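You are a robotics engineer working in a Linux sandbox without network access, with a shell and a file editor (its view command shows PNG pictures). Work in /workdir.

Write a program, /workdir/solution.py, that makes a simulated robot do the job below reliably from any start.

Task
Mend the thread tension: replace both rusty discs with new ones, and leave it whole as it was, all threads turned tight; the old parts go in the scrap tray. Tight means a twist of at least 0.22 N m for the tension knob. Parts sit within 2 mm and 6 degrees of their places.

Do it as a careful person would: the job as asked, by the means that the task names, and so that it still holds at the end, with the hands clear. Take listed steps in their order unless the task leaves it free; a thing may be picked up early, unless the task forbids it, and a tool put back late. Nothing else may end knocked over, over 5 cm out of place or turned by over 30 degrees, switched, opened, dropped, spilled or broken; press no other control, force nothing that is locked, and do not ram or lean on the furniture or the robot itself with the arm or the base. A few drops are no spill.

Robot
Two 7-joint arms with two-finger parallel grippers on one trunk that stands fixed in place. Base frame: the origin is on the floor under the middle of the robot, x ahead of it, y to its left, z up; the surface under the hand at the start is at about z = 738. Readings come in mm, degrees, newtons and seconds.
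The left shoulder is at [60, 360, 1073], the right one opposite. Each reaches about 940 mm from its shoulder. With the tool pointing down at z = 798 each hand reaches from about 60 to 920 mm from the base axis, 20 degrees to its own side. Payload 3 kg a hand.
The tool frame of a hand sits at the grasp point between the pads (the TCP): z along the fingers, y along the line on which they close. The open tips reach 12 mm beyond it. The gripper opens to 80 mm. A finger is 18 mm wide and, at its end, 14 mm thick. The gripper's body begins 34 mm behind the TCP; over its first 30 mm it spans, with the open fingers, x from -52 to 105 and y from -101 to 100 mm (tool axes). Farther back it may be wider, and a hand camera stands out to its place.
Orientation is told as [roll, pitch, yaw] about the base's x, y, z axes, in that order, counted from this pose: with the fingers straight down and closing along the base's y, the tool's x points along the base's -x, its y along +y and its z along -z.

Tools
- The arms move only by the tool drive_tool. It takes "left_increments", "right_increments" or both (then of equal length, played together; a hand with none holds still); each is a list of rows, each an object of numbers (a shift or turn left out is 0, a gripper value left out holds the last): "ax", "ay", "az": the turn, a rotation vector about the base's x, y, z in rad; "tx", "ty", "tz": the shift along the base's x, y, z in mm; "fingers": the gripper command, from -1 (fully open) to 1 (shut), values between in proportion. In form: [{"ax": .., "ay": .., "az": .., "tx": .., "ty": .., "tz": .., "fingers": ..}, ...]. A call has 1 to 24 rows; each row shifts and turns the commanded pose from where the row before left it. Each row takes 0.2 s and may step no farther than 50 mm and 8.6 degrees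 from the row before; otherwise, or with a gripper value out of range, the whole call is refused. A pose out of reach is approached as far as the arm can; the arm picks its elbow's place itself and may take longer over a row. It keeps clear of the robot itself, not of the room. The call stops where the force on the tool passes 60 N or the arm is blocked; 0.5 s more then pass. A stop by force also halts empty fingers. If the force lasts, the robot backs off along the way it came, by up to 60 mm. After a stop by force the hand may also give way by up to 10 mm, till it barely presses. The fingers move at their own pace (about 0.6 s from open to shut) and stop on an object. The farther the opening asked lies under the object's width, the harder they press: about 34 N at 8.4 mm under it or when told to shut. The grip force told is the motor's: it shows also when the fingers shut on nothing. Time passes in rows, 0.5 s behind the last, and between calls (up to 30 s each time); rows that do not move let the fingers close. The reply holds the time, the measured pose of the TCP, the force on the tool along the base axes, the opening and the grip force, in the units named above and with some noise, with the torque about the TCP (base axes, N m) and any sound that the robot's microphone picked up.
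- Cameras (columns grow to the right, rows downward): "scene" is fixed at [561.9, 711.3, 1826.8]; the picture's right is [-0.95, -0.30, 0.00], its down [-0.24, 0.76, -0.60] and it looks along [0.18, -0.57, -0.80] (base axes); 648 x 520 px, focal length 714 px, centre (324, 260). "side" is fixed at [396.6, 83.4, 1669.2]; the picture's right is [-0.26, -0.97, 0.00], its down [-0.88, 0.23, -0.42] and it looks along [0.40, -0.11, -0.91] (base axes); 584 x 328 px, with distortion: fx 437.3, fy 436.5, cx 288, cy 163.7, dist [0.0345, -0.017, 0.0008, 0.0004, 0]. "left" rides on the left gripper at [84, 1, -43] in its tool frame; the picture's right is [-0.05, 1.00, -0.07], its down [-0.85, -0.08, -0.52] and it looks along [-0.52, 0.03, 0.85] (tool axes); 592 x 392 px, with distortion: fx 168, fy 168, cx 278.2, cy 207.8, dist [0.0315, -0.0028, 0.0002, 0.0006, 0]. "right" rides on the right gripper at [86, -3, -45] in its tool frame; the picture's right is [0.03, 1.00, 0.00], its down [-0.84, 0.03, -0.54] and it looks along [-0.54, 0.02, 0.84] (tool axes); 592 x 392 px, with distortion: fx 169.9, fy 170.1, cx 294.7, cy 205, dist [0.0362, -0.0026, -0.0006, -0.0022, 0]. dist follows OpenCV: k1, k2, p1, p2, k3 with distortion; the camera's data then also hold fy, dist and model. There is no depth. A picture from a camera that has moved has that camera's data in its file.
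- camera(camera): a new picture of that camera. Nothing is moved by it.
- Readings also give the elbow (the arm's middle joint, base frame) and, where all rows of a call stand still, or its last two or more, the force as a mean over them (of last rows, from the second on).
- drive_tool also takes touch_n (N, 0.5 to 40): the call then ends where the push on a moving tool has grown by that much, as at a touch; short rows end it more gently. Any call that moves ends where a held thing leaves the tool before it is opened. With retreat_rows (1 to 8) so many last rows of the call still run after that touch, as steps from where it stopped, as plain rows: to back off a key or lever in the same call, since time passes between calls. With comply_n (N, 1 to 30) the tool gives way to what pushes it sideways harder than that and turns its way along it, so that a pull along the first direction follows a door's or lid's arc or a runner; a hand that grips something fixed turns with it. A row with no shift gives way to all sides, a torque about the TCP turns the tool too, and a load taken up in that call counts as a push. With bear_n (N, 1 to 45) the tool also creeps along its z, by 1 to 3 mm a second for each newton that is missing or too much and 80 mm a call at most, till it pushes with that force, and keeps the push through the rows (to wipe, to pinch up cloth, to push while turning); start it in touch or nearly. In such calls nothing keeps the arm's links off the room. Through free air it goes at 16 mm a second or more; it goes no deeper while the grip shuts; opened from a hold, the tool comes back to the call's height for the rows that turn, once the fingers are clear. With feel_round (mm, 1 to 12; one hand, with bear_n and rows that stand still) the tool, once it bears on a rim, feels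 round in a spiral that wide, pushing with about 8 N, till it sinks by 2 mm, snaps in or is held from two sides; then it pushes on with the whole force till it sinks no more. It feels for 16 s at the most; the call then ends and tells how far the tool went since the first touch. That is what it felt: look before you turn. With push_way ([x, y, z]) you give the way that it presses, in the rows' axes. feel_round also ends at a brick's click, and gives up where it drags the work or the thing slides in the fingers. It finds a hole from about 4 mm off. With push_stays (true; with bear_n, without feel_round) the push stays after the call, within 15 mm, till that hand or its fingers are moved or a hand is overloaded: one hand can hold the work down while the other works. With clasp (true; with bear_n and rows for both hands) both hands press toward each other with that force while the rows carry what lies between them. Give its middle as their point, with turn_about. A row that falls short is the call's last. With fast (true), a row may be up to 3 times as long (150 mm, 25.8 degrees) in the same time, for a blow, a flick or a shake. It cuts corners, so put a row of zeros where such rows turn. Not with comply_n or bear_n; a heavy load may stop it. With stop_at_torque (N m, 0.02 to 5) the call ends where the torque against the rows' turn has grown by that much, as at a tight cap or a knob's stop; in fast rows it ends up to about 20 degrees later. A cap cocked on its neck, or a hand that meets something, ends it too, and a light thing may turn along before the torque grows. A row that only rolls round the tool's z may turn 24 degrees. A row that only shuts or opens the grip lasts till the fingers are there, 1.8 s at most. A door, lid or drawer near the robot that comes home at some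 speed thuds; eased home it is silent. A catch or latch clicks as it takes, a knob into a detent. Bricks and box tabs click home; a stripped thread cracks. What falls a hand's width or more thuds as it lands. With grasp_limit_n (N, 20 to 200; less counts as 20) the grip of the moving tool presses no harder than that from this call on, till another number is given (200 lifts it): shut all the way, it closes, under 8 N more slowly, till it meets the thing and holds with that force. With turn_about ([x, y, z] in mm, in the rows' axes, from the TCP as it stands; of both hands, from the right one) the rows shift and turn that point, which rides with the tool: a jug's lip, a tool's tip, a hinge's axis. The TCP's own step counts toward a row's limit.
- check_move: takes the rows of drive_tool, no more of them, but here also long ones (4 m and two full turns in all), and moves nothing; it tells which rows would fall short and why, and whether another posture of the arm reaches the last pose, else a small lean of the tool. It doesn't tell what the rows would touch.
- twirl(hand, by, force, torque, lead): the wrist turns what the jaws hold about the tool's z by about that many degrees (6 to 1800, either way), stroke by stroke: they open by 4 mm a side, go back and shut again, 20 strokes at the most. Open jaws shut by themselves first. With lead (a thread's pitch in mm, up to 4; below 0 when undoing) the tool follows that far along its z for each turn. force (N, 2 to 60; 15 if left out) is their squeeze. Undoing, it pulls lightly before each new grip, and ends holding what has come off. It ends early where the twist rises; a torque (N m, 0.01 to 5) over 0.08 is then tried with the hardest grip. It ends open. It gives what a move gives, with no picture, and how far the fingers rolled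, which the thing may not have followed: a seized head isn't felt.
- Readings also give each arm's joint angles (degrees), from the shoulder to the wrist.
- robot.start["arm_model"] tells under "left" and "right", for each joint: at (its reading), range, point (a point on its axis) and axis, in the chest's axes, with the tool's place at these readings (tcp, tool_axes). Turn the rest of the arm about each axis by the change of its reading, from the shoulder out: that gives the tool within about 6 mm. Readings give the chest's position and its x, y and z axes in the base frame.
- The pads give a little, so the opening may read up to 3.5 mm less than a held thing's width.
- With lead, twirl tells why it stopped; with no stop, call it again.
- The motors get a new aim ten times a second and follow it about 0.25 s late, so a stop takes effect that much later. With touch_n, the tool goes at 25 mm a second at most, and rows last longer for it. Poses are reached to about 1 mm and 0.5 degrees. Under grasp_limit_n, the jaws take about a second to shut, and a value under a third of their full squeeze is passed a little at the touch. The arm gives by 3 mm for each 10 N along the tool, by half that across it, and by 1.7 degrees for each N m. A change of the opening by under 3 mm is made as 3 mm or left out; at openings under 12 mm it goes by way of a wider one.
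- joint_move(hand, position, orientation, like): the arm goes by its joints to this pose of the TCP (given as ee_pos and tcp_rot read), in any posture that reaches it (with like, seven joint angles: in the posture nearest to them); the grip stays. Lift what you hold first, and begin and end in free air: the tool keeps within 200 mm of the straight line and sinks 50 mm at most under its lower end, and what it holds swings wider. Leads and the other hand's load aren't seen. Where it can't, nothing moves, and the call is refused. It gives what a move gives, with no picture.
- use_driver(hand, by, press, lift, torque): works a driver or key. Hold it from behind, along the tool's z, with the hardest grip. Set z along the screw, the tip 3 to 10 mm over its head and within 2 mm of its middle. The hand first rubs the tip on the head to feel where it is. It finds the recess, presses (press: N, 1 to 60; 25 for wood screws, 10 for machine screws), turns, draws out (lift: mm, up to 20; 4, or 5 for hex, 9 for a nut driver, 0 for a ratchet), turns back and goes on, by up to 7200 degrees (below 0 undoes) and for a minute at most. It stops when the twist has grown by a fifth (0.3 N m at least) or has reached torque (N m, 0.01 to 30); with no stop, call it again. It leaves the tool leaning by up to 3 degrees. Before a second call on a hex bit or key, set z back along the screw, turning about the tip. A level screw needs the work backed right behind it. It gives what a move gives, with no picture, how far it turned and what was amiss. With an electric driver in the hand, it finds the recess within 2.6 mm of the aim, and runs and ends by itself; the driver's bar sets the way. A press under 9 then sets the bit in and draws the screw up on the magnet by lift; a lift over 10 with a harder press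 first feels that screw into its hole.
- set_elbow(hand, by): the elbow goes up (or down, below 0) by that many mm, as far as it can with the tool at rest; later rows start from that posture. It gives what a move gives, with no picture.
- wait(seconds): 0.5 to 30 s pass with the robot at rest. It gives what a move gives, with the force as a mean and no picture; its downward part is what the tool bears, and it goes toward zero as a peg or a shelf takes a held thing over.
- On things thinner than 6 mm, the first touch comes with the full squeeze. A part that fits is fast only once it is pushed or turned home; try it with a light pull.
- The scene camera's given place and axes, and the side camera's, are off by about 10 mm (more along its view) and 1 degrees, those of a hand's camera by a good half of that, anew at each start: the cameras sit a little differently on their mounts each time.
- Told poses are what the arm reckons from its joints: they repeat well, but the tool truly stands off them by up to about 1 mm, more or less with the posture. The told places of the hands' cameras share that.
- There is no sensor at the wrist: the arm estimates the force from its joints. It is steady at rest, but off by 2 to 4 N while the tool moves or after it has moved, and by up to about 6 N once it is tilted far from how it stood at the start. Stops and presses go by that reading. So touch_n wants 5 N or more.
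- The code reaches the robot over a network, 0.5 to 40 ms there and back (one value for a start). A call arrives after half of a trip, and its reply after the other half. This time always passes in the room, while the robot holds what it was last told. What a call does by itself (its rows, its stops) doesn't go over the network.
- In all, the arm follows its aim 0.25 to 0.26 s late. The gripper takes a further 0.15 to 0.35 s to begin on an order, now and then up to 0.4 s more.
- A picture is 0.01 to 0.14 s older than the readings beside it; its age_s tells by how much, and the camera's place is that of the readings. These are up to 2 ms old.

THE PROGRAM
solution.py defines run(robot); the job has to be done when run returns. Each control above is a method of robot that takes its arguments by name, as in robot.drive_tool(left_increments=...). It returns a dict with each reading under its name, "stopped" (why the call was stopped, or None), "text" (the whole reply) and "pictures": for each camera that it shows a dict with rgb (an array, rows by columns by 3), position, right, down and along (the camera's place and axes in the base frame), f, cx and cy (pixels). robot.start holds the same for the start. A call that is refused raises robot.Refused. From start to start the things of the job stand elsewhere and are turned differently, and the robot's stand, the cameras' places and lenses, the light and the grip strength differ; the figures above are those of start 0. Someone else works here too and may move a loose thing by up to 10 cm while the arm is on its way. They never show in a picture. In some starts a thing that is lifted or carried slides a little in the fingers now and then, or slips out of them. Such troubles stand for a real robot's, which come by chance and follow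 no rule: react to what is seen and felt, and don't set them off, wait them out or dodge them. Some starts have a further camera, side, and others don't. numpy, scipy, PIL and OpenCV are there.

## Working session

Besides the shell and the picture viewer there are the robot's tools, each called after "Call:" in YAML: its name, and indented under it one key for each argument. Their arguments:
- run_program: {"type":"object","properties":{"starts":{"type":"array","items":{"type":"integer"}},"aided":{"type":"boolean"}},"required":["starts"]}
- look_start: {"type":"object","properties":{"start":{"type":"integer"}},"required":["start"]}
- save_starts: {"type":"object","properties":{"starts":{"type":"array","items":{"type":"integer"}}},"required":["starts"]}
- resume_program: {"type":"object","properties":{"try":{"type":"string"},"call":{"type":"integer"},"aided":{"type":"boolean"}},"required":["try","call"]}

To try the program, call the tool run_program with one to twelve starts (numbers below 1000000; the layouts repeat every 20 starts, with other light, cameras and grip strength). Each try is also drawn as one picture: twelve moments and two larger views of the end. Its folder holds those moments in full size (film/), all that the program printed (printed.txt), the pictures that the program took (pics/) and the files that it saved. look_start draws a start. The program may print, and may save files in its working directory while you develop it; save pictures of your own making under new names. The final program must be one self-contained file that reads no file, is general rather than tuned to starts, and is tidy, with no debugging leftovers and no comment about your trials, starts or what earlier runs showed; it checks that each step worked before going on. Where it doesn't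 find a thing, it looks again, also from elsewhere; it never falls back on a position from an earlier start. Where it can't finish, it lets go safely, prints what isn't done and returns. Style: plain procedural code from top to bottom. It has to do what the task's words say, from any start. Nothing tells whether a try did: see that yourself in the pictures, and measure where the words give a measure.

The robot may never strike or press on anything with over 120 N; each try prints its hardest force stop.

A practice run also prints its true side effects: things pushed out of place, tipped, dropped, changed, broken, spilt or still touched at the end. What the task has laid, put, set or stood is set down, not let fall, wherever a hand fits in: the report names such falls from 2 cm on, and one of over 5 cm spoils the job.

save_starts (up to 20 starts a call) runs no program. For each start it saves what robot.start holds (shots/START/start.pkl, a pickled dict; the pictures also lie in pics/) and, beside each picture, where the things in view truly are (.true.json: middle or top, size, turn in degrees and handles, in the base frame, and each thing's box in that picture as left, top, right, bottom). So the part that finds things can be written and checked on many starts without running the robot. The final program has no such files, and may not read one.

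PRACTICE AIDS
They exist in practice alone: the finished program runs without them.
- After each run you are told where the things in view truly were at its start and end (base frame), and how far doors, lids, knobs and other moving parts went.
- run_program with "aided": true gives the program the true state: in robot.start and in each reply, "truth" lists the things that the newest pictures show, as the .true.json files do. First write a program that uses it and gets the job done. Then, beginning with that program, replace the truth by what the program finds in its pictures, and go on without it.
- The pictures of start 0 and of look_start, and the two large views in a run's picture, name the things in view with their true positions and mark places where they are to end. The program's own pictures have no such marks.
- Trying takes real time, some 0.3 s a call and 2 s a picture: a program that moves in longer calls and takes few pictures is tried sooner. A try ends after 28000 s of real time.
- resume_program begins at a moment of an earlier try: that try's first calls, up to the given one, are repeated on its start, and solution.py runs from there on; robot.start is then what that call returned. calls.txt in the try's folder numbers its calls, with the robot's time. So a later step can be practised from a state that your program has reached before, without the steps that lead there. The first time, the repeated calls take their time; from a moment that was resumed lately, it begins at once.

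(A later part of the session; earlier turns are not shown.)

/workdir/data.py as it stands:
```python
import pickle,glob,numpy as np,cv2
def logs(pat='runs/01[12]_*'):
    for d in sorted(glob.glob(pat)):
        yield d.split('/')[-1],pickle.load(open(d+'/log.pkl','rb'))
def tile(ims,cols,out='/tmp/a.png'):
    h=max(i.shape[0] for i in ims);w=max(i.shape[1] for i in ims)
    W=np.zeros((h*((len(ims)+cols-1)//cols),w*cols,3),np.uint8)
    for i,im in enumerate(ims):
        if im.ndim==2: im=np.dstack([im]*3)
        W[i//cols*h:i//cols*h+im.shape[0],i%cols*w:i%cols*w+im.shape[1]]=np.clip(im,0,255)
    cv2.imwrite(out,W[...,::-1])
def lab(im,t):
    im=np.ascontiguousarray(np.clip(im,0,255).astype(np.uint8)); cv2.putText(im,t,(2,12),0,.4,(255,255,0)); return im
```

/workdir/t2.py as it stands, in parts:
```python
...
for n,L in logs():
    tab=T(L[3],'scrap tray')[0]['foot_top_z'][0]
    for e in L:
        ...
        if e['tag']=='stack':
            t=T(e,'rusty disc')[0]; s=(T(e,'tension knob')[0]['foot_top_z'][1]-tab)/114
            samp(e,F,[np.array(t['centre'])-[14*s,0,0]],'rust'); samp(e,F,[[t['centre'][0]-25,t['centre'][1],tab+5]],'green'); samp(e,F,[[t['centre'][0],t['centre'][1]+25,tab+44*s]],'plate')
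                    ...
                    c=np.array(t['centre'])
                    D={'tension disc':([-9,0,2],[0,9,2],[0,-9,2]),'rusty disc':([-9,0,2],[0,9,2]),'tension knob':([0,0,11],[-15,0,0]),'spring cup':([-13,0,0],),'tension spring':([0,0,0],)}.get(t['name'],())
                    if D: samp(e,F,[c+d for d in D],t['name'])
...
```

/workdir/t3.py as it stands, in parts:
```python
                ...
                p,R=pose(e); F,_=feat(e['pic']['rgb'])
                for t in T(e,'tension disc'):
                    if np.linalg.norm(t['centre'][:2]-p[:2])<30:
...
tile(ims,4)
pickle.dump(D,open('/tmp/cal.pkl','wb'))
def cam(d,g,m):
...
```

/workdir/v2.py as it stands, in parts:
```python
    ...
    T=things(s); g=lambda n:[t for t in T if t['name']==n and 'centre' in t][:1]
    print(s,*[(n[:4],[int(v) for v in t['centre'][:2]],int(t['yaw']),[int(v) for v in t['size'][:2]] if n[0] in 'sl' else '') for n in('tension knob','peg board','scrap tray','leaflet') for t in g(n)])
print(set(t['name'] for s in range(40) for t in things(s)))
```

```bash
cd /workdir && mkdir -p src && cat > src/a_head.py <<'E'
"""Mend the thread tension: change both rusty discs for new ones and screw the knob tight.

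Lengths are in mm and angles in degrees. A "height" is counted from the table top.
"""
import cv2
import numpy as np
from scipy.spatial.transform import Rotation

HANDS = ("left", "right")
SIDE = {"left": 1, "right": -1}
TOOL_DOWN = np.diag([-1.0, 1.0, -1.0])
TIP = 12.0          # the finger tips beyond the TCP
PALM = 32.5         # how far the TCP can sink below something that stands under the palm
PAD = (6.7, 0.7, 0.2)  # middle of a dark finger pad in tool axes; y is counted from its face

# Proportions of the tension. They are multiplied by the scale that is measured at the start.
RADIUS = {"knob": 14.3, "cup": 12.5, "spring": 9.5, "disc": 15.0, "rusty": 15.0}
TALL = {"knob": 22.0, "cup": 8.3, "spring": 24.0, "disc": 3.75, "rusty": 3.75}
PEG_SEAT = 19.0
POST_TOP = 56.0
DISCS_TOP = 63.5
STUD_TOP = 101.7
KNOB_TOP = 114.0

bot = None          # the robot
now = {}            # its latest readings
aim = {}            # for each hand: the commanded pose
eye = {}            # for each hand: the measured place of its camera in tool axes
table = {}          # for each hand: z of the table top as that arm reckons it
stud = {}           # for each hand: xy of the stud as that arm reckons it
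job = {}            # what else has been found out about the work


E
cat > src/b_motion.py <<'E'
# ---------------------------------------------------------------- moving

def position(hand):
    return np.array(now[hand + "_ee_pos"], float)


def orientation(hand):
    return Rotation.from_euler("xyz", now[hand + "_tcp_rot"], degrees=True).as_matrix() @ TOOL_DOWN


def height_of(hand):
    return position(hand)[2] - table[hand]


def gap(hand):
    return now[hand + "_finger_gap"]


def distance(a, b):
    return float(np.linalg.norm(np.subtract(a[:2], b[:2])))


def attitude(yaw, lean):
    """Tool axes with the fingers leaning forward by lean, then turned about the vertical by yaw."""
    return Rotation.from_euler("yz", [-lean, yaw], degrees=True).as_matrix() @ TOOL_DOWN


def drive(hand, rows, **limits):
    """Play the rows. False if the robot stopped early."""
    for first in range(0, len(rows), 24):
        now.update(bot.drive_tool(**{hand + "_increments": rows[first:first + 24]}, **limits))
        if now["stopped"]:
            return False
    return True


def aim_here(hand):
    """Take the measured pose for the commanded one."""
    _, pitch, yaw = now[hand + "_tcp_rot"]
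    aim[hand] = {"point": position(hand), "axes": orientation(hand), "yaw": yaw, "lean": -pitch}


def move(hand, xy=None, height=None, yaw=None, lean=None, step=40, turn=8, opening=None, still=0, **limits):
    """Go straight to a pose; what is left out stays as it is. False if the robot stopped early."""
    old = aim[hand]
    point = old["point"].copy()
    if xy is not None:
        point[:2] = xy[:2]
    if height is not None:
        point[2] = table[hand] + height
    begin = np.array([old["yaw"], old["lean"]])
    end = np.array([begin[0] if yaw is None else yaw, begin[1] if lean is None else lean])
    shift = point - old["point"]
    count = int(np.ceil(max(1, np.linalg.norm(shift) / step, np.linalg.norm(end - begin) / turn)))
    rows, axes = [], old["axes"]
    for angles in np.linspace(begin, end, count + 1)[1:]:
        twist = Rotation.from_matrix(attitude(*angles) @ axes.T).as_rotvec()
        rows.append(dict(zip(("tx", "ty", "tz", "ax", "ay", "az"), np.r_[shift / count, twist].tolist())))
        axes = attitude(*angles)
    if opening is not None:
        rows[0]["fingers"] = 1 - opening / 40
    aim[hand] = {"point": point, "axes": axes, "yaw": end[0], "lean": end[1]}
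    if drive(hand, rows + [{}] * still, **limits):
        return True
    if np.allclose(begin, end):
        aim[hand]["point"] = position(hand)
    else:
        aim_here(hand)
    return False


def settle(hand):
    """In free air, correct the command until the measured pose is the wanted one."""
    goal = aim[hand]
    for _ in range(3):
        askew = Rotation.from_matrix(orientation(hand) @ goal["axes"].T).magnitude()
        if np.linalg.norm(position(hand) - goal["point"]) < 0.4 and np.degrees(askew) < 0.4:
            break
        aim_here(hand)
        move(hand, goal["point"], goal["point"][2] - table[hand], goal["yaw"], goal["lean"])


def touch_down(hand, height, force=6):
    """Sink slowly, at most to height. True if something was met on the way."""
    return not move(hand, height=height, step=2, touch_n=force)


def set_fingers(hand, opening):
    drive(hand, [{"fingers": 1 - opening / 40}, {}, {}])
    return gap(hand)


def clear_height():
    """Height of the TCP at which the hand and its load pass over everything."""
    return KNOB_TOP * job["scale"] + 35


def least_lean(hand, xy, height):
    """The smallest lean of the tool with which the arm gets there; 90 if none will do."""
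    span = distance(xy, (60, 360 * SIDE[hand]))
    for lean in range(40):
        sin, cos = np.sin(np.radians(lean)), np.cos(np.radians(lean))
        wrist = (span - 207 * sin - 88 * cos, table[hand] + height + 207 * cos - 88 * sin - 1073)
        if np.hypot(*wrist) < 712:
            return lean
    return 90


def park(hand):
    rest = (420, 450 * SIDE[hand])
    if distance(position(hand), rest) > 10:
        move(hand, height=max(height_of(hand), 200))
        move(hand, rest, 300, 0, 0)


def travel(hand, xy, yaw=0, lean=None, height=0, step=40, opening=None):
    """With the other arm out of the way, rise clear of everything and go over xy."""
    for other in HANDS:
        if other != hand:
            park(other)
    height = max(height, clear_height())
    if lean is None:
        lean = least_lean(hand, xy, TIP)
    if height_of(hand) < clear_height() - 2 and not move(hand, height=clear_height(), step=step):
        return False
    if not move(hand, xy, height, yaw, lean, step, opening=opening, still=0 if opening is None else 3):
        return False
    settle(hand)
    return True


E
cat > src/c_see.py <<'E'
# ---------------------------------------------------------------- seeing

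def to_pixels(view, xy, height):
    """Pixel (column, row) of each of the points at that height, and which of them are in sight."""
    points = np.c_[xy, np.full(len(xy), height)]
    local = (points - view["place"]) @ view["axes"].T
    pixels = cv2.projectPoints(local, np.zeros(3), np.zeros(3), view["lens"], view["dist"])[0][:, 0]
    inside = np.clip(pixels, 0, np.array(view["rays"].shape[1::-1]) - 1)
    in_sight = (inside == pixels).all(1) & (np.hypot(*local[:, :2].T) < 2.2 * local[:, 2])
    return np.rint(inside).astype(int), in_sight


def to_plane(view, pixels, height):
    """xy at which the rays through the pixels (column, row) meet the level plane at that height."""
    rays = view["rays"][pixels[:, 1], pixels[:, 0]]
    return view["place"][:2] + rays[:, :2] * (height - view["place"][2]) / np.minimum(rays[:, 2:], -0.05)


def grid(centre, half, pitch):
    steps = np.arange(-half, half + 1, pitch)
    return np.stack(np.meshgrid(steps, steps), -1).reshape(-1, 2) + np.asarray(centre[:2], float)


def look(hand):
    """Take a picture with the hand's camera and sort its pixels by material.

    Colours are judged as logarithms against the table's, which cancels light, shade and colour cast.
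    """
    picture = bot.camera(camera=hand)["pictures"][hand]
    place = position(hand) + orientation(hand) @ eye[hand] if hand in eye else picture["position"]
    axes = np.array([picture["right"], picture["down"], picture["along"]], float)
    lens = np.array([[picture["f"], 0, picture["cx"]], [0, picture.get("fy", picture["f"]), picture["cy"]], [0, 0, 1]])
    dist = np.array(picture.get("dist", np.zeros(5)), float)
    rows, columns = picture["rgb"].shape[:2]
    pixels = np.stack(np.meshgrid(np.arange(columns), np.arange(rows)), -1).astype(float)
    flat = cv2.undistortPoints(pixels.reshape(-1, 1, 2), lens, dist).reshape(rows, columns, 2)
    rays = np.dstack([flat, np.ones((rows, columns))]) @ axes
    view = {"place": place - np.array([0, 0, table[hand]]), "axes": axes, "lens": lens, "dist": dist, "rays": rays}

    red, green, blue = np.log(cv2.GaussianBlur(picture["rgb"].astype(np.float32), (0, 0), 1) + 8).transpose(2, 0, 1)
    near, in_sight = to_pixels(view, grid(place, 160, 8), 0)
    u, v = near[in_sight].T
    light, reddish, yellowish = (c - np.median(c[v, u]) for c in ((red + green + blue) / 3, red - green, green - blue))
    warm = reddish + yellowish
    in_tool = rays @ orientation(hand)
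    before_fingers = in_tool[..., 2] > -0.68 * in_tool[..., 0]
    materials = {
        "bare": (abs(reddish) < 0.08) & (abs(yellowish) < 0.08) & (warm < 0.1) & (light > -0.6),
        "steel": (warm > 0.1) & (warm < 0.45) & (reddish > 0) & (light > -0.9),
        "green": (reddish < -0.13) & (light < -0.3),
        "yellow": (yellowish > 0.7) & (yellowish > 2.3 * reddish) & (reddish > 0.1),
        "brown": (warm > 0.45) & (yellowish < 3 * reddish),
        "rust": (reddish > 0.28) & (reddish > yellowish + 0.05),
        "dark": (light < -0.55) & (abs(reddish) < 0.13) & (warm < 0.3),
    }
    view.update({name: mask & before_fingers for name, mask in materials.items()}, light=light)
    return view


def outlines(mask, smooth):
    """Convex outlines, as pixels, of the patches in a mask that are at least smooth pixels wide."""
    kernel = cv2.getStructuringElement(cv2.MORPH_ELLIPSE, (smooth, smooth))
    mask = cv2.morphologyEx(mask.astype(np.uint8), cv2.MORPH_OPEN, kernel)
    contours = cv2.findContours(mask, cv2.RETR_EXTERNAL, cv2.CHAIN_APPROX_SIMPLE)[0]
    return [cv2.convexHull(contour)[:, 0] for contour in contours if cv2.contourArea(contour) > 25]


def share(view, material, xy, height=0):
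    """The share of the points that show this material."""
    pixels, in_sight = to_pixels(view, xy, height)
    return float(np.mean(view[material][pixels[:, 1], pixels[:, 0]] & in_sight))


def circle(count):
    angles = np.arange(count) * 2 * np.pi / count
    return np.c_[np.cos(angles), np.sin(angles)]


def find_box(view, name):
    """Footprint (four corners) of the tension's base, the tray or the peg board; None if it isn't seen."""
    material, height, length, width = {
        "base": ("green", 6, 130, 65), "tray": ("yellow", 16, 130, 103), "board": ("brown", 7, 133, 65)}[name]
    found, least = None, 0.55
    for outline in outlines(view[material], 3):
        box = cv2.minAreaRect(to_plane(view, outline, height).astype(np.float32))
        misfit = abs(np.log(max(box[1]) / length)) + abs(np.log(min(box[1]) / width))
        if misfit < least and share(view, "bare", box[0] + 0.7 * length * circle(36)) > 0.3:
            found, least = cv2.boxPoints(box), misfit
    return found


def fit_cylinder(view, outline, low, high, side=0):
    """Middle, radius and misfit of an upright cylinder with that outline.

    side 1 trusts only the half of the outline away from the camera, side -1 the half toward it.
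    """
    lower, upper = to_plane(view, outline, low), to_plane(view, outline, high)
    away = lower.mean(0) - view["place"][:2]
    normals = circle(36)
    normals = normals[side * normals @ away / np.linalg.norm(away) > -0.25]
    reach = np.minimum((lower @ normals.T).max(0), (upper @ normals.T).max(0))
    terms = np.c_[normals, np.ones(len(normals))]
    weights = np.ones(len(normals))
    for _ in range(8):
        answer = np.linalg.lstsq(terms * weights[:, None], reach * weights, rcond=None)[0]
        errors = terms @ answer - reach
        weights = 1 / np.hypot(1, errors / 0.4)
    return answer[:2], answer[2], float(np.mean(abs(errors)))


def find_stack(view, near):
    """xy of the stud, from the rusty discs on it; None if they aren't seen."""
    scale = job["scale"]
    for outline in outlines(view["brown"], 3):
        xy, radius, _ = fit_cylinder(view, outline, (POST_TOP + 1) * scale, (DISCS_TOP - 1) * scale, -1)
        if distance(xy, near) < 45 and abs(radius - RADIUS["rusty"] * scale) < 4:
            return xy
    return None


def inside(name, xy):
    """How deep the point lies in the footprint of the base, the tray or the board; below 0 outside."""
    return cv2.pointPolygonTest(job[name], (float(xy[0]), float(xy[1])), True)


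def find_parts(view, kind):
    """All loose parts of that kind in the picture."""
    scale = job["scale"]
    material, smooth, low, high, side = {
        "knob": ("steel", 5, 0, 20, 1), "disc": ("steel", 5, 1.5, 2.5, 0),
        "cup": ("brown", 3, 0, 8, -1), "rusty": ("rust", 3, 1, 5, 0)}[kind]
    parts = []
    for outline in outlines(view[material], smooth):
        middle = to_plane(view, outline, PEG_SEAT * scale).mean(0)
        seat = PEG_SEAT * scale if kind == "disc" and inside("board", middle) > 5 else 0
        xy, radius, misfit = fit_cylinder(view, outline, seat + low * scale, seat + high * scale, side)
        misfit += abs(radius - RADIUS[kind] * scale) / 2
        if misfit < 2:
            parts.append({"xy": xy, "seat": seat, "misfit": misfit, "radius": radius})
    return parts


E
cat > off.py <<'E'
# offline harness: run the program's perception on logged pictures
from data import *
import types,sys
G={}
def load():
    exec(''.join(open(f).read() for f in sorted(glob.glob('src/*.py'))),G); return types.SimpleNamespace(**G)
P=load()
def T(e,n): return [t for t in e['truth'] if t['name']==n and 'centre' in t]
def view(e):
    G['bot']=types.SimpleNamespace(camera=lambda camera:{'pictures':{camera:e['pic']}}); P.now.update(e['now']); return P.look(e['h'])
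COL=dict(bare=(60,60,90),steel=(255,255,255),green=(0,255,0),brown=(200,130,0),yellow=(255,255,0),rust=(255,0,0),dark=(255,0,255))
def paint(v):
    im=np.zeros(v['bare'].shape+(3,),np.uint8)
    for k,c in COL.items(): im[v[k]]=c
    return im
np.set_printoptions(precision=1,suppress=True,linewidth=200)
E
cat > t4.py <<'E'
from off import *
import collections,time
D={d[0]:d for d in pickle.load(open('/tmp/cal.pkl','rb'))}
def cam(d,g,m):
    A=np.zeros((3,3));b=np.zeros(3)
    for sg,r in zip((-1,1),d):
        Q=np.eye(3)-np.outer(r,r); A+=Q; b+=Q@np.array([m[0],sg*(g/2+m[1]),m[2]])
    return np.linalg.solve(A,b)
S=collections.defaultdict(list); ims=[]
for n,L in logs():
    tab=T(L[3],'scrap tray')[0]['foot_top_z'][0]; k=T(L[3],'tension knob')[0]; s=(k['foot_top_z'][1]-tab)/114
    P.eye.clear(); P.job['scale']=s
    for h in P.HANDS: P.table[h]=738
    v=view(L[3]); o=[]
    for nm,tn in(('base','tension knob'),('tray','scrap tray'),('board','peg board')):
        b=P.find_box(v,nm); P.job[nm]=b
        o.append(None if b is None else (b.mean(0)-T(L[3],tn)[0]['centre'][:2],np.sort(cv2.minAreaRect(b)[1])/(1 if nm=='tray' else s)))
    print(n,round(s,2),str(o).replace('array',''))
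    if len(ims)<6: ims.append(paint(v))
    for h in P.HANDS:
        P.table[h]=tab
        if n[9:]+h in D and n[9:]+h not in('10left','2left'): _,c,d,g,_,_=D[n[9:]+h]; P.eye[h]=cam(d,g,P.PAD)
    for e in L:
        if e['h'] not in P.eye or e['tag'] not in('stack','prepick','peg','put'): continue
        v=view(e); p=P.position(e['h'])
        if e['tag']=='stack':
            q=P.find_stack(v,p); S['stack'].append(np.r_[q-k['centre'][:2],0,0]); continue
        for kind,tn in dict(knob='tension knob',cup='spring cup',disc='tension disc',rusty='rusty disc').items():
            for t in T(e,tn)[:2]:
                if P.distance(t['centre'],p)<15:
                    f=[x for x in P.find_parts(v,kind) if P.distance(x['xy'],t['centre'])<15]
                    if not f: print('  miss',kind,e['tag']); ims.append(paint(v))
                    else: S[kind+e['tag'][:3]*(kind=='disc')].append(np.r_[f[0]['xy']-t['centre'][:2],f[0]['radius']/s,f[0]['misfit']])
for k,v in S.items(): v=np.array(v); print(k,len(v),'mean',v.mean(0),'sd',v.std(0),'min',v.min(0),'max',v.max(0))
tile(ims[:12],3)
E
time python3 t4.py
```

```text
011_start18 1.15 [(([-18.6,   1. ]), ([ 57. , 131.7])), (([-5.1, -3.9]), ([ 95. , 138.6])), (([-7.6,  9.4]), ([ 52.6, 118.8]))]
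012_start1 1.04 [(([-9.4,  3.7]), ([ 72.2, 135.4])), (([-5.4,  0.8]), ([109.5, 127.9])), (([-7.9,  9.1]), ([ 58.4, 123.2]))]
012_start10 1.05 [(([-4.5, -4.4]), ([ 71.9, 135.6])), (([ 2.2, -3.4]), ([109. , 126.5])), (([-4.3, -3.5]), ([ 58.9, 122. ]))]
012_start11 1.13 [(([-16.7,  -1. ]), ([ 60.9, 138. ])), (([-0.3, -5.4]), ([ 96.4, 137.2])), (([-6.8,  7. ]), ([ 58.9, 121. ]))]
012_start12 1.05 [(([-5.3,  6. ]), ([ 61.2, 134. ])), (([ 3.8, -3.9]), ([ 91.7, 129.6])), (([ 7.4, 16. ]), ([ 53.8, 122.2]))]
012_start14 1.09 [(([-6. , -3.9]), ([ 62.1, 140.9])), (([ 6.1, -0.7]), ([101.1, 133.2])), (([ 0.4, -2.1]), ([ 61.7, 123.7]))]
012_start16 1.05 [(([-3.3, -0.8]), ([ 77.9, 147.6])), (([-1.1, 10.5]), ([115.1, 134.9])), (([-4.9, -9.2]), ([ 59.3, 133.9]))]
012_start19 1.03 [(([-12.4,  -3.9]), ([ 62.4, 144.6])), (([-1.1,  6.6]), ([104.2, 153.7])), (([ -6.1, -13.4]), ([ 60.6, 131.5]))]
012_start2 1.02 [(([-20.3,  -7.3]), ([ 66.4, 123.4])), (([-14.6, -24.3]), ([ 95.3, 113.1])), (([-26.3,  20.6]), ([ 53.8, 107.8]))]
  miss disc peg
  miss disc peg
012_start3 1.1 [(([-12.8,   5.3]), ([ 71.7, 130.8])), (([-0.8, -4.4]), ([ 95.4, 118.7])), (([-12.8,  26.1]), ([ 51.8, 118.4]))]
  miss disc peg
012_start5 1.0 [(([-3.3,  6.9]), ([ 74.5, 141.7])), (([0.5, 9. ]), ([100.8, 135.9])), (([-0.4,  4. ]), ([ 59.3, 124.7]))]
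012_start7 1.11 [(([-9.2, -1.7]), ([ 54. , 134.3])), (([7.8, 0.7]), ([101.4, 124.7])), (([  0.9, -14.3]), ([ 58.6, 118.4]))]
012_start9 1.04 [(([-1.4, -3.6]), ([ 76.4, 140.7])), (([ 2. , -1.2]), ([ 99.8, 132.9])), (([ 0.5, -4. ]), ([ 60.4, 123. ]))]
stack 10 mean [ 0.1 -0.1  0.   0. ] sd [0.7 0.6 0.  0. ] min [-0.9 -1.1  0.   0. ] max [1.2 0.9 0.  0. ]
knob 20 mean [-1.  -0.  12.3  1.2] sd [0.9 0.4 0.2 0.2] min [-2.2 -0.7 11.9  1. ] max [ 1.2  0.9 12.7  1.5]
cup 20 mean [ 0.7 -0.1 11.5  0.7] sd [0.8 0.4 0.2 0.1] min [-0.6 -1.  11.2  0.5] max [ 2.2  0.5 11.8  0.9]
rusty 20 mean [ 5.1  0.5 14.8  0.7] sd [1.8 2.  0.7 0.2] min [ 1.3 -2.3 13.8  0.3] max [ 9.6  3.6 15.8  1. ]
discpeg 21 mean [ 1.   0.  14.7  0.5] sd [0.6 0.5 0.3 0.1] min [-0.1 -1.  14.   0.4] max [ 2.   0.9 15.2  0.7]
discput 24 mean [ 0.8  0.  14.1  0.6] sd [0.8 0.4 0.2 0.1] min [-0.8 -0.8 13.9  0.3] max [ 1.9  1.  14.5  0.8]
discpre 20 mean [ 0.8 -0.1 14.1  0.6] sd [1.  0.5 0.2 0.1] min [-0.3 -1.2 13.9  0.3] max [ 3.2  0.5 14.5  0.8]
real	0m3.879s
user	0m3.778s
sys	0m0.246s
```

View /tmp/a.png

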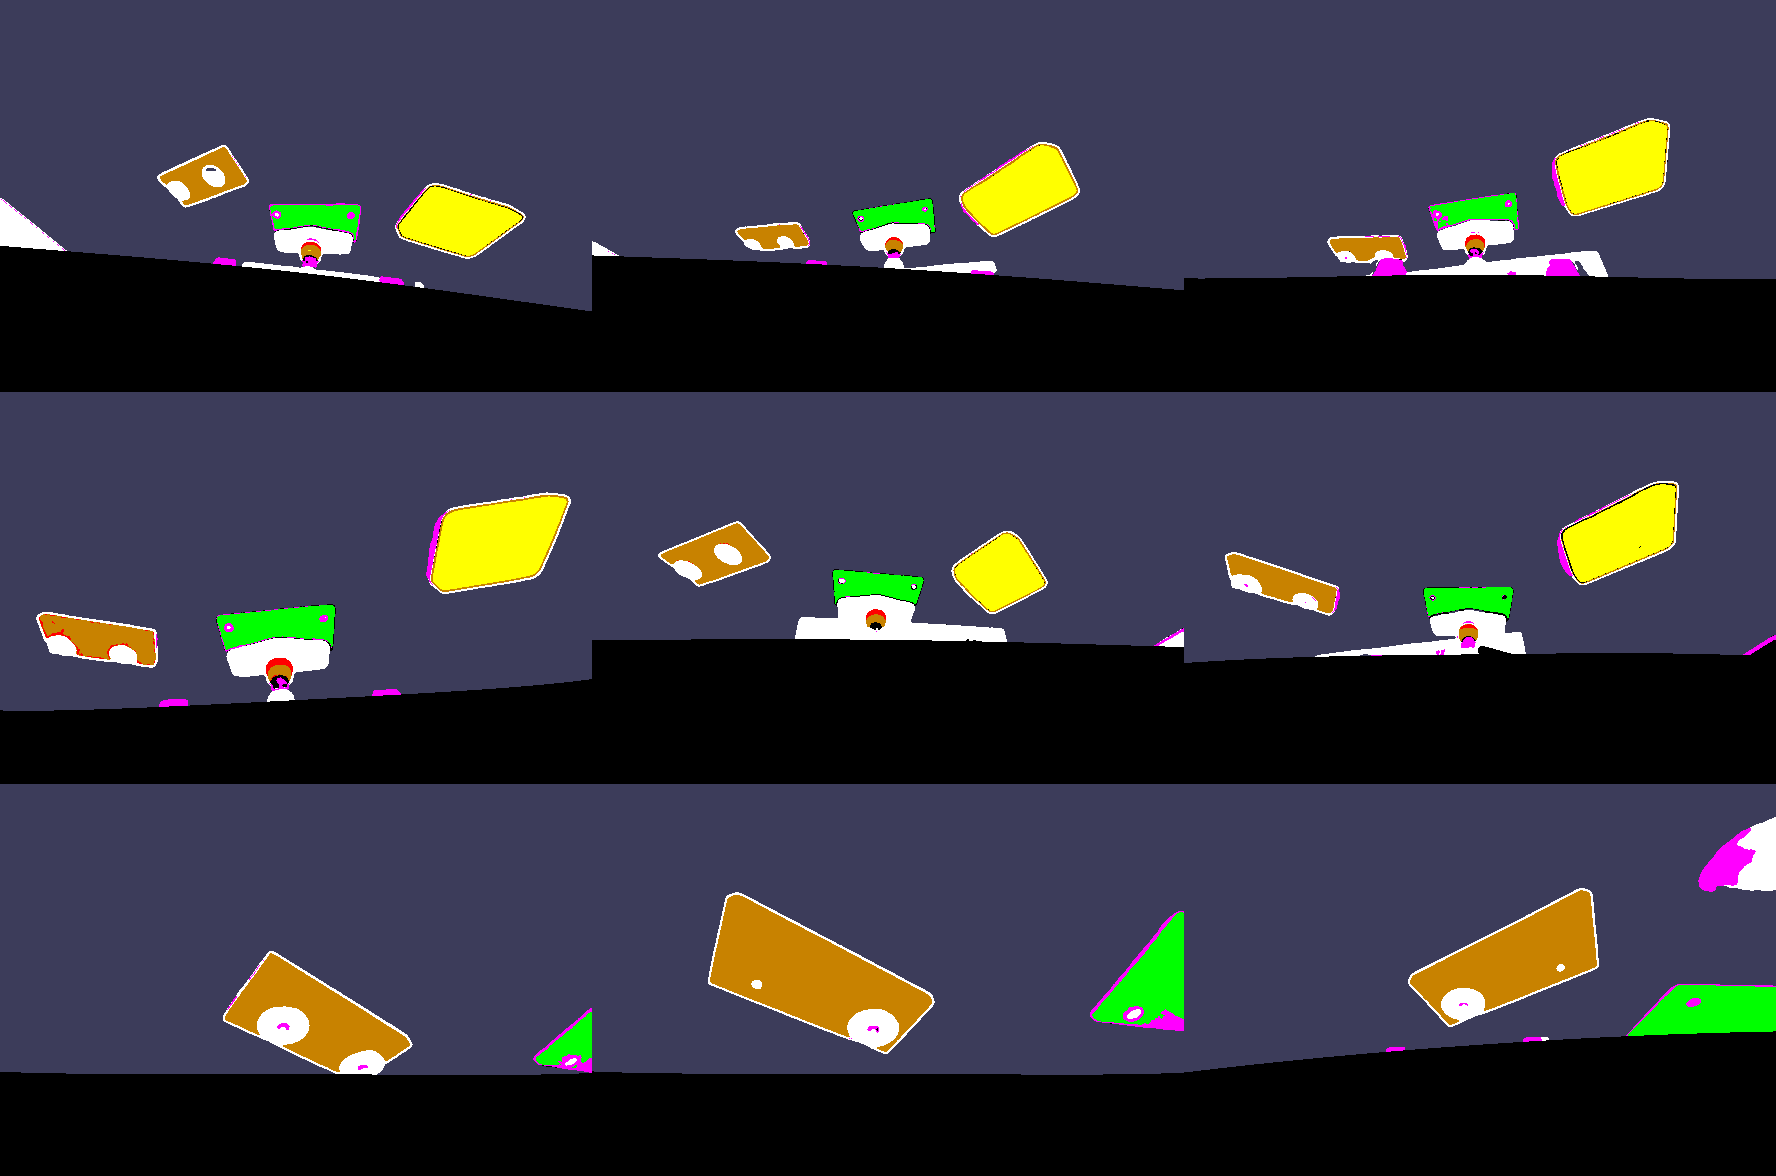

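```bash
cd /workdir && grep -h -E "^(knobtop|disc top|stud|knob gap|table)" runs/012*/printed.txt | awk '{printf "%s ", $0; if($1=="stud")print ""}' | sed -E 's/([0-9]\.[0-9])[0-9]+/\1/g'
python3 - <<'E'
import re
s=open('src/c_see.py').read()
s=s.replace('''    before_fingers = in_tool[..., 2] > -0.68 * in_tool[..., 0]
''','''    before_fingers = in_tool[..., 2] > -0.76 * in_tool[..., 0]
''')
s=s.replace('(warm < 0.1) &','(warm < 0.08) &').replace('(warm > 0.1) &','(warm > 0.08) &')
s=s.replace('''light=light)
    return view
''','''light=light)
    view["whole"] = cv2.erode(before_fingers.astype(np.uint8), np.ones((7, 7)), borderValue=0) > 0
    for name in ("tray", "board"):
        footprint = find_box(view, name)
        if footprint is not None:
            job[name] = footprint
    return view
''')
s=s.replace('''def outlines(mask, smooth):
    """Convex outlines, as pixels, of the patches in a mask that are at least smooth pixels wide."""''','''def outlines(view, material, smooth):
    """Convex outlines, as pixels, of the patches that are wholly in sight and over smooth pixels wide."""''')
s=s.replace('cv2.morphologyEx(mask.astype(np.uint8), cv2.MORPH_OPEN, kernel)','cv2.morphologyEx(view[material].astype(np.uint8), cv2.MORPH_OPEN, kernel)')
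s=s.replace('''    return [cv2.convexHull(contour)[:, 0] for contour in contours if cv2.contourArea(contour) > 25]
''','''    hulls = [cv2.convexHull(contour)[:, 0] for contour in contours if cv2.contourArea(contour) > 25]
    return [hull for hull in hulls if view["whole"][hull[:, 1], hull[:, 0]].all()]
''')
s=s.replace('outlines(view[material],','outlines(view, material,').replace('outlines(view["brown"],','outlines(view, "brown",')
s=s.replace('''    material, smooth, low, high, side = {
        "knob": ("steel", 5, 0, 20, 1), "disc": ("steel", 5, 1.5, 2.5, 0),
        "cup": ("brown", 3, 0, 8, -1), "rusty": ("rust", 3, 1, 5, 0)}[kind]''','''    material, smooth, size, low, high, side = {
        "knob": ("steel", 5, 12.7, 0, 19, 1), "disc": ("steel", 7, 14.6, 2.5, 3, 0),
        "cup": ("brown", 3, 11.5, 1, 8, -1), "rusty": ("rust", 3, 14.8, 1, 6, 0)}[kind]''').replace('radius - RADIUS[kind] * scale','radius - size * scale')
open('src/c_see.py','w').write(s)
E
cat > src/d_prepare.py <<'E'
# ---------------------------------------------------------------- getting to know the table

def survey():
    """Find the tension's base, the tray and the peg board from high above. Returns the last picture."""
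    for hand, xy in (("left", (520, 40)), ("right", (520, -80)), ("right", (540, -280)), ("left", (540, 280))):
        travel(hand, xy, height=290)
        view = look(hand)
        footprint = find_box(view, "base")
        if footprint is not None:
            job["base"] = footprint
        if all(name in job for name in ("base", "tray", "board")):
            return view
    raise RuntimeError("the tension, the scrap tray or the peg board was not found")


def free_spot(view, near, room):
    """The place closest to near with that much bare table all round, on this side of the tension."""
    points = grid(near, 300, 5)
    pixels, in_sight = to_pixels(view, points, 0)
    bare = cv2.medianBlur(view["bare"].astype(np.uint8), 7)[pixels[:, 1], pixels[:, 0]] & in_sight
    clearance = 5 * cv2.distanceTransform(bare.reshape(121, 121), cv2.DIST_L2, 5).ravel()
    shortfall = np.maximum(room - clearance, 0) + np.maximum(points[:, 0] - job["base"].mean(0)[0] + 150, 0)
    return points[np.argmin(np.linalg.norm(points - near, axis=1) + 100 * shortfall)]


def pad_rays(hand):
    """For each finger pad that is seen: its place and the camera's ray to it, in tool axes."""
    view = look(hand)
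    dark = cv2.morphologyEx((view["light"] < -0.5).astype(np.uint8), cv2.MORPH_OPEN, np.ones((7, 7)))
    _, _, stats, middles = cv2.connectedComponentsWithStats(dark)
    areas = stats[:, cv2.CC_STAT_AREA] / view["lens"][0, 0] ** 2
    found = []
    for middle in middles[(areas > 0.015) & (areas < 0.13)]:
        flat = cv2.undistortPoints(middle.reshape(1, 1, 2), view["lens"], view["dist"])[0, 0]
        ray = np.r_[flat, 1] @ view["axes"] @ orientation(hand)
        if 0.25 < -ray[2] / ray[0] < 0.9:
            found.append(ray / np.linalg.norm(ray))
    if len(found) != 2:
        return []
    pads = [np.array([PAD[0], side * (gap(hand) / 2 + PAD[1]), PAD[2]]) for side in (-1, 1)]
    return list(zip(pads, sorted(found, key=lambda ray: ray[1])))


def calibrate(hand):
    """Feel the height of the table, and work out where the camera sits from how it sees the pads."""
    travel(hand, free_spot(job["overview"], (430, 150 * SIDE[hand]), 130), opening=30)
    move(hand, height=45)
    if not touch_down(hand, -20):
        raise RuntimeError("the table was not felt")
    table[hand] = position(hand)[2] - TIP
    move(hand, height=45)
    sightings = []
    for opening in (30, 76):
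        set_fingers(hand, opening)
        sightings += pad_rays(hand)
    if sightings:
        across = [np.eye(3) - np.outer(ray, ray) for _, ray in sightings]
        eye[hand] = np.linalg.solve(sum(across), sum(a @ pad for a, (pad, _) in zip(across, sightings)))


def nearest_hand(xy):
    return "left" if xy[1] > 0 else "right"


def probe(hand):
    """Height of the topmost part on the stud, felt with the finger tips on either side of the stud."""
    travel(hand, stud[hand], lean=30, opening=13)
    move(hand, height=(POST_TOP - 8) * job["scale"] + TIP, step=3, touch_n=6)
    top = height_of(hand) - 13.5
    move(hand, height=clear_height(), step=20)
    return top


def find_tension():
    """Find the stud and the size of the tension. Returns the hand that is to work on it."""
    middle = job["base"].mean(0)
    hand = nearest_hand(middle)
    for shift in ((0, 0), (-30, 40), (-30, -40)):
        travel(hand, middle + shift, opening=70)
        view = look(hand)
        xy = find_stack(view, middle)
        if xy is not None:
            stud[hand] = xy
            job["knob top"] = probe(hand)
            job["scale"] = job["knob top"] / KNOB_TOP
            xy = find_stack(view, middle)
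        if xy is not None:
            stud.update(left=xy, right=xy)
            return hand
    raise RuntimeError("the rusty discs were not seen")


E
cat > src/e_parts.py <<'E'
# ---------------------------------------------------------------- handling loose parts

def holding(hand):
    return gap(hand) > 15


def carry(hand, kind, xy, yaw=0, lean=None):
    """Bring the held part over xy. False if it slipped out on the way."""
    arrived = travel(hand, xy, yaw, lean, step=20)
    job["last place"][kind] = position(hand)[:2]
    return (arrived or set_fingers(hand, 0) > 15) and holding(hand)


def let_go(hand):
    set_fingers(hand, gap(hand) + 12)
    move(hand, height=clear_height(), step=20)


def set_down(hand):
    """Lower the held part until it stands, and leave it there."""
    move(hand, height=55, step=20)
    touch_down(hand, 0)
    let_go(hand)


def set_aside(hand, kind, y):
    """Put the held part on bare table before the tension. False if it slipped out on the way."""
    spot = free_spot(job["overview"], (stud[hand][0] - 180, y), 60)
    if not carry(hand, kind, spot) or not carry(hand, kind, free_spot(look(hand), spot, 55)):
        return False
    set_down(hand)
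    return True


def search(kind):
    """Look for a loose part, first where it was last, then all over the table. None if it isn't seen."""
    last = job["last place"][kind]
    x, y = job["base"].mean(0)
    for xy, height in ((last - (40, 0), 0), ((x - 150, y), 240), ((x - 120, 260), 200), ((380, 200), 240),
                       ((x - 120, -260), 200), ((380, -200), 240)):
        hand = min(HANDS, key=lambda h: (least_lean(h, xy, TIP), distance(position(h), xy)))
        travel(hand, xy, height=height, opening=60)
        parts = find_parts(look(hand), kind)
        if parts:
            return min(parts, key=lambda part: part["misfit"] + distance(part["xy"], last) / 200)
    return None


def pick_up(hand, kind, part, lean):
    """Grip the part by its rim. Returns the way from the TCP to the middle of its foot; None if it was missed."""
    travel(hand, part["xy"], lean=lean, opening=2 * RADIUS[kind] * job["scale"] + 14)
    move(hand, height=part["seat"] + 65, still=1)
    parts = [seen for seen in find_parts(look(hand), kind) if distance(seen["xy"], part["xy"]) < 20]
    if not parts:
        return None
    foot = np.r_[parts[0]["xy"], parts[0]["seat"]]
    job["last place"][kind] = foot[:2]
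    grip = foot + (0, 0, 2) - 8 * aim[hand]["axes"][:, 2]
    move(hand, grip, foot[2] + 52)
    settle(hand)
    if foot[2] > 0:
        if not move(hand, height=grip[2], step=5, touch_n=8):
            return None
    else:
        if not move(hand, height=TIP + 8, step=5, touch_n=8) or not touch_down(hand, 0):
            return None
        move(hand, height=height_of(hand) + (4 if kind == "knob" else 0.7))
    if abs(set_fingers(hand, 0) - (2 * RADIUS[kind] * job["scale"] - 1)) > 2:
        let_go(hand)
        return None
    hold = np.array([foot[0] - position(hand)[0], 0, foot[2] - height_of(hand)])
    move(hand, height=height_of(hand) + 16, step=4)
    return hold


def fetch(kind, goal, height, hands=HANDS):
    """Find the part, pick it up and hold it over goal. Returns the hand, and the way from its TCP to the part."""
    for _ in range(8):
        part = search(kind)
        if part is None:
            raise RuntimeError("the %s was not found" % kind)
        limit = 24 if part["seat"] else 13
        able = [h for h in HANDS if least_lean(h, part["xy"], part["seat"] + TIP) <= limit]
        if not able:
            raise RuntimeError("the %s lies out of reach" % kind)
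        leans = {h: max(least_lean(h, part["xy"], part["seat"] + TIP), least_lean(h, goal, height)) for h in able}
        hand = min(able, key=lambda h: (h not in hands, leans[h], h != nearest_hand(goal)))
        direct = hand in hands and leans[hand] <= limit
        lean = leans[hand] if direct else least_lean(hand, part["xy"], part["seat"] + TIP)
        hold = pick_up(hand, kind, part, lean)
        if hold is not None and not direct:
            set_aside(hand, kind, 0)
        elif hold is not None and carry(hand, kind, goal, lean=lean):
            return hand, hold
    raise RuntimeError("the %s could not be picked up" % kind)


E
cat > src/f_steps.py <<'E'
# ---------------------------------------------------------------- taking apart

def unscrew(hand, top):
    """Turn the knob off in half turns, and end holding it."""
    travel(hand, stud[hand], opening=48)
    move(hand, yaw=-90, turn=20)
    settle(hand)
    height = top - 6 * job["scale"]
    move(hand, height=height, step=5, touch_n=10)
    for stroke in range(30):
        width = set_fingers(hand, 0)
        if not holding(hand):
            return
        before = position(hand)
        height += 0.5
        move(hand, height=height, yaw=90, turn=20, still=2)
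        after = position(hand)
        if stroke < 5:
            stud.update(dict.fromkeys(HANDS, (before + after)[:2] / 2))
        else:
            move(hand, height=height + 5, step=1.5, still=2)
            if position(hand)[2] - after[2] > 3:
                return
        move(hand, stud[hand], height)
        set_fingers(hand, width + 14)
        move(hand, yaw=-90, turn=20)
    raise RuntimeError("the knob does not come off")


def grip_cup(hand):
    """Grip the cup just above the discs; the spring stands in it."""
    travel(hand, stud[hand], opening=40)
    move(hand, height=DISCS_TOP * job["scale"] + 1.8 + TIP, step=5, touch_n=8)
    set_fingers(hand, 0)


def grip_discs(hand, top):
    """Grip the old discs together. The hand leans, so that its palm passes beside the stud."""
    grip = np.r_[stud[hand], (POST_TOP * job["scale"] + top) / 2] - 7 * attitude(0, 30)[:, 2]
    travel(hand, grip, lean=30, opening=2 * RADIUS["rusty"] * job["scale"] + 11)
    move(hand, height=grip[2], step=5, touch_n=8)
    set_fingers(hand, 0)


def lift_off(hand):
    """Draw the gripped part off the stud. False if it stayed behind."""
    return holding(hand) and move(hand, height=clear_height(), step=5, touch_n=20) and holding(hand)


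def lay_in_tray(hand):
    for _ in range(3):
        middle = job["tray"].mean(0)
        if not carry(hand, "rusty", middle, lean=min(aim[hand]["lean"], 14)):
            return
        look(hand)
        if distance(middle, job["tray"].mean(0)) < 10:
            break
    set_down(hand)


def take_apart(hand):
    """Take the topmost part off the stud, again and again, until the stud is bare."""
    scale, top = job["scale"], job["knob top"]
    for _ in range(10):
        if top > STUD_TOP * scale:
            unscrew(hand, top)
            if lift_off(hand):
                set_aside(hand, "knob", stud[hand][1] + 50)
        elif top > (DISCS_TOP + 4) * scale:
            grip_cup(hand)
            if lift_off(hand):
                set_aside(hand, "cup", stud[hand][1] - 50)
        else:
            travel(hand, stud[hand], opening=60)
            if find_stack(look(hand), stud[hand]) is None:
                return
            grip_discs(hand, top)
            if lift_off(hand):
                if least_lean(hand, job["tray"].mean(0), 16) <= 14:
                    lay_in_tray(hand)
                else:
                    set_aside(hand, "rusty", 0)
                    lay_in_tray(fetch("rusty", job["tray"].mean(0), 16)[0])
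        top = probe(hand)
    raise RuntimeError("the stud could not be cleared")


# ---------------------------------------------------------------- putting together

def on_stud(hand):
    """Whether the stud stands in the held part, which then can be shifted neither forward nor back."""
    xy, height = position(hand)[:2], height_of(hand) + 0.5
    ends = []
    for shift in (2.5, -2.5):
        move(hand, xy + (shift, 0), height, step=2.5)
        ends.append(position(hand)[0])
    move(hand, (np.mean(ends), xy[1]))
    return ends[0] - ends[1] < 3.2


def thread_on(hand, hold):
    """Lower the held part onto the tip of the stud and feel for its hole. True once the stud is in it."""
    contact = STUD_TOP * job["scale"] - hold[2]
    move(hand, stud[hand] - hold[:2], contact + 10, step=20)
    settle(hand)
    touch_down(hand, contact - 6)
    if on_stud(hand):
        return True
    drive(hand, [{}] * 3, bear_n=8, feel_round=5, push_way=[0, 0, -1])
    aim_here(hand)
    return on_stud(hand)


def fit(kind, seat, hands=HANDS):
    hand, hold = fetch(kind, stud["left"], seat + TIP, hands)
    if not thread_on(hand, hold):
        raise RuntimeError("no hole")
    lowest = max(seat - hold[2] - 3, STUD_TOP * job["scale"] - PALM + 0.5)
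    move(hand, height=lowest, step=3, touch_n=8)
    let_go(hand)
    return hand


def screw_on(hand, top):
    travel(hand, stud[hand], opening=46)
    move(hand, yaw=90, turn=20)
    settle(hand)
    height = top - 7 * job["scale"]
    move(hand, height=height, step=5, touch_n=10)
    tight = 0
    for _ in range(24):
        width = set_fingers(hand, 0)
        move(hand, height=height - 1.5)
        move(hand, height=height - 2, yaw=-90, turn=12, still=2, stop_at_torque=0.5)
        twist = now[hand + "_torque"][2]
        height = max(height_of(hand), height - 0.5)
        set_fingers(hand, width + 12)
        twist -= now[hand + "_torque"][2]
        tight = tight + 1 if twist > 0.3 else 0
        if tight == 2:
            break
        move(hand, stud[hand], height, yaw=90, lean=0, turn=8)
    move(hand, height=clear_height(), step=20)
    return tight == 2


def mend():
    job["overview"] = survey()
    for hand in HANDS:
        calibrate(hand)
    worker = find_tension()
    take_apart(worker)
    scale = job["scale"]
    for count in range(2):
        job["last place"]["disc"] = job["board"].mean(0)
        probe(fit("disc", (POST_TOP + count * TALL["disc"]) * scale))
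    probe(fit("cup", DISCS_TOP * scale, [worker]))
    screw_on(worker, probe(fit("knob", STUD_TOP * scale - 5, [worker])))
    probe(worker)


def run(robot):
    global bot
    bot = robot
    now.update(robot.start)
    job.update({"scale": 1.07, "last place": {}})
    for hand in HANDS:
        table[hand] = 738.0
        aim_here(hand)
    try:
        mend()
    except RuntimeError as trouble:
        print("Not done:", trouble)
    for hand in HANDS:
        park(hand)
E
cat > dev_log.py <<'E'


# ===================== development only
import pickle as _pk, sys as _sys, traceback as _tb, types as _ty
_LOG=[]; _TR=open('trace.txt','w'); _truth=[]
np.set_printoptions(precision=1,suppress=True,linewidth=250,legacy='1.25')
def _t(*a): print(now.get('time'),*a,file=_TR,flush=True)
def _who():
    f=_sys._getframe(2); o=[]
    while f:
        n=f.f_code.co_name
        if n in globals() and n not in('drive','move','run','mend','look') and n[0]!='_': o.append(n)
        f=f.f_back
    return '<'.join(o[:3])
def _short(x):
    if isinstance(x,dict): return '{view}' if 'rays' in x else '{'+' '.join(f'{k}:{_short(v)}' for k,v in x.items() if k!='outline')+'}'
    if isinstance(x,(list,tuple)): return '('+', '.join(map(_short,x))+')'
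    if isinstance(x,float): return '%.2f'%x
    return str(x).replace('\n','')
def _wrap(n):
    f=globals()[n]
    def _g(*a,**k):
        r=f(*a,**k); _t('*',n,_short(a),'->',_short(r)); return r
    globals()[n]=_g
for _n in 'probe find_stack find_parts search pick_up fetch on_stud thread_on set_aside screw_on lift_off calibrate free_spot unscrew'.split():
    if _n in globals(): _wrap(_n)
_run=run
def _hook(kw): pass
def run(robot):
    def _drive(**kw):
        _hook(kw)
        r=robot.drive_tool(**kw); h='left' if 'left_increments' in kw else 'right'
        ex=[l[:110] for l in r['text'].split('\n') if not l.startswith(('left_','right_','time','chest','taken','stops so')) and 'joints allow' not in l and 'as much as was asked' not in l]
        p=np.array(r[h+'_ee_pos']); print(r['time'],' ',h[0],_who(),len(kw[h+'_increments']),p-[0,0,table[h]],'e',p-aim[h]['point'],r[h+'_tcp_rot'],'F',r[h+'_force'],'Tz',r[h+'_torque'][2],'g',r[h+'_finger_gap'],*ex,file=_TR,flush=True)
        return r
    def _cam(camera):
        r=robot.camera(camera=camera); _truth[:]=r.get('truth',[])
        _LOG.append(dict(tag=_who(),h=camera,pic=r['pictures'][camera],truth=r.get('truth',[]),now={k:v for k,v in now.items() if k.startswith(('left','right','time'))},eye=dict(eye),table=dict(table),stud=dict(stud),job=_pk.loads(_pk.dumps({k:v for k,v in job.items() if k!='overview'}))))
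        _t('# pic',len(_LOG)-1,camera,_who(),*[f"{t['name'][-6:].replace(' ','_')}{[int(v) for v in t['centre']]}{t['tilt'] or ''}".replace(' ','') for t in _truth if 'centre' in t and t['name']!='leaflet'])
        return r
    try: _run(_ty.SimpleNamespace(start=robot.start,drive_tool=_drive,camera=_cam,wait=robot.wait,Refused=robot.Refused,joint_move=robot.joint_move,check_move=robot.check_move))
    except Exception: print(_tb.format_exc()[-700:])
    finally: _pk.dump(_LOG,open('log.pkl','wb')); _t('* end',_short({k:v for k,v in job.items() if k in('scale','knob top')}),_short(eye),_short(table),_short(stud))
E
cat > dev_off.py <<'E'
_rng=np.random.default_rng()
_thread=thread_on
def thread_on(hand,hold):
    a=_rng.uniform(0,6.3); d=_rng.uniform(1.5,3.5)*np.array([np.cos(a),np.sin(a),0]); _t('* offset',d)
    return _thread(hand,hold+d)
E
cat src/*.py dev_log.py dev_off.py > solution.py; python3 -m pyflakes solution.py 2>&1 | head
```

```text
table 11.7 knobtop 118.7 114.6 knob gap 28.6 27.6 58.6 disc top 63.4 stud 102.0 40.0 
table 12.8 knobtop 120.2 114.0 knob gap 29.4 27.9 44.0 disc top 63.1 stud 101.0 40.0 
table 12.3 knobtop 128.6 112.5 knob gap 31.9 27.9 49.0 disc top 63.5 stud 101.5 43.5 
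table 12.2 knobtop 119.5 113.5 knob gap 28.7 27.2 67.0 disc top 63.2 stud 101.7 40.6 
table 11.6 knobtop 125.1 114.8 knob gap 30.6 28.0 50.5 disc top 63.9 stud 102.2 41.7 
table 12.0 knobtop 119.8 113.8 knob gap 29.2 27.7 56.9 disc top 63.8 stud 102.7 41.0 
table 12.6 knobtop 116.6 112.6 knob gap 28.7 27.7 52.4 disc top 62.7 stud 100.7 39.2 
table 12.0 knobtop 116.0 113.9 knob gap 27.6 27.1 60.0 disc top 63.1 stud 101.7 39.3 
table 12.3 knobtop 125.5 113.3 knob gap 30.5 27.5 66.8 disc top 63.6 stud 102.1 42.6 
table 12.7 knobtop 113.4 113.4 knob gap 27.6 27.6 44.0 disc top 63.2 stud 101.3 38.1 
table 12.8 knobtop 125.6 113.4 knob gap 30.7 27.7 59.7 disc top 63.3 stud 101.4 42.2 
table 11.5 knobtop 119.1 114.9 knob gap 29.2 28.1 49.0 
python3.13: No module named pyflakes
```

Call:
run_program:
  starts: [0,4]
  aided: true

```text
start 0: the program ran to its end; ended at 918 s after 536 calls; force stops 2, the hardest at 67 N; side effects: none; picture: runs/013_start0/film.png
truly, at the start (base frame, mm): tension disc middle [782.0, -177.0, 759.0], turned -93.0 degrees; tension disc middle [790.0, -243.0, 759.0], turned 113.0 degrees; spring cup middle [770.0, 15.0, 806.0], turned -103.0 degrees; tension spring middle [770.0, 15.0, 818.0], turned -103.0 degrees; tension knob middle [770.0, 15.0, 841.0], turned 68.0 degrees; rusty disc middle [770.0, 15.0, 796.0], turned -103.0 degrees; rusty disc middle [770.0, 15.0, 800.0], turned -103.0 degrees; scrap tray top [761.0, 198.0, 742.0], turned -133.0 degrees; peg board middle [786.0, -210.0, 751.0], turned -83.0 degrees; scrap tray middle [761.0, 198.0, 750.0], turned -133.0 degrees
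truly, at the end (base frame, mm): tension disc middle [770.0, 15.0, 796.0], turned -95.0 degrees; tension disc middle [770.0, 15.0, 800.0], turned 110.0 degrees; spring cup middle [770.0, 14.0, 806.0], turned -104.0 degrees; tension spring middle [590.0, -36.0, 750.0], turned -96.0 degrees; tension knob middle [770.0, 15.0, 841.0], turned -57.0 degrees; rusty disc middle [763.0, 196.0, 744.0], turned -103.0 degrees; rusty disc middle [764.0, 196.0, 747.0], turned -103.0 degrees; scrap tray top [761.0, 198.0, 742.0], turned -133.0 degrees; ratchet strap middle [389.0, -793.0, 753.0], turned -103.0 degrees

start 4: the program ran to its end; ended at 444 s after 353 calls; force stops 0; side effects: none; picture: runs/013_start4/film.png
truly, at the start (base frame, mm): tension disc middle [784.0, -242.0, 768.0], turned 109.0 degrees; tension disc middle [786.0, -309.0, 768.0], turned -69.0 degrees; spring cup middle [786.0, -96.0, 816.0], turned -89.0 degrees; tension spring middle [786.0, -96.0, 828.0], turned -89.0 degrees; tension knob middle [786.0, -96.0, 853.0], turned 141.0 degrees; rusty disc middle [786.0, -96.0, 806.0], turned -89.0 degrees; rusty disc middle [786.0, -96.0, 810.0], turned -89.0 degrees; scrap tray top [765.0, 106.0, 750.0], turned -87.0 degrees; scrap tray middle [765.0, 106.0, 758.0], turned -87.0 degrees; peg board middle [785.0, -275.0, 760.0], turned -88.0 degrees
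truly, at the end (base frame, mm): tension disc middle [784.0, -242.0, 768.0], turned 109.0 degrees; tension disc middle [786.0, -309.0, 768.0], turned -69.0 degrees; spring cup middle [607.0, -145.0, 751.0], turned -89.0 degrees; tension spring middle [607.0, -146.0, 763.0], turned -89.0 degrees; tension knob middle [607.0, -47.0, 758.0], turned 47.0 degrees; rusty disc middle [602.0, 21.0, 748.0], turned -90.0 degrees; rusty disc middle [607.0, 20.0, 752.0], turned -87.0 degrees; scrap tray top [765.0, 106.0, 750.0], turned -87.0 degrees
Not done: the rusty was not found
```

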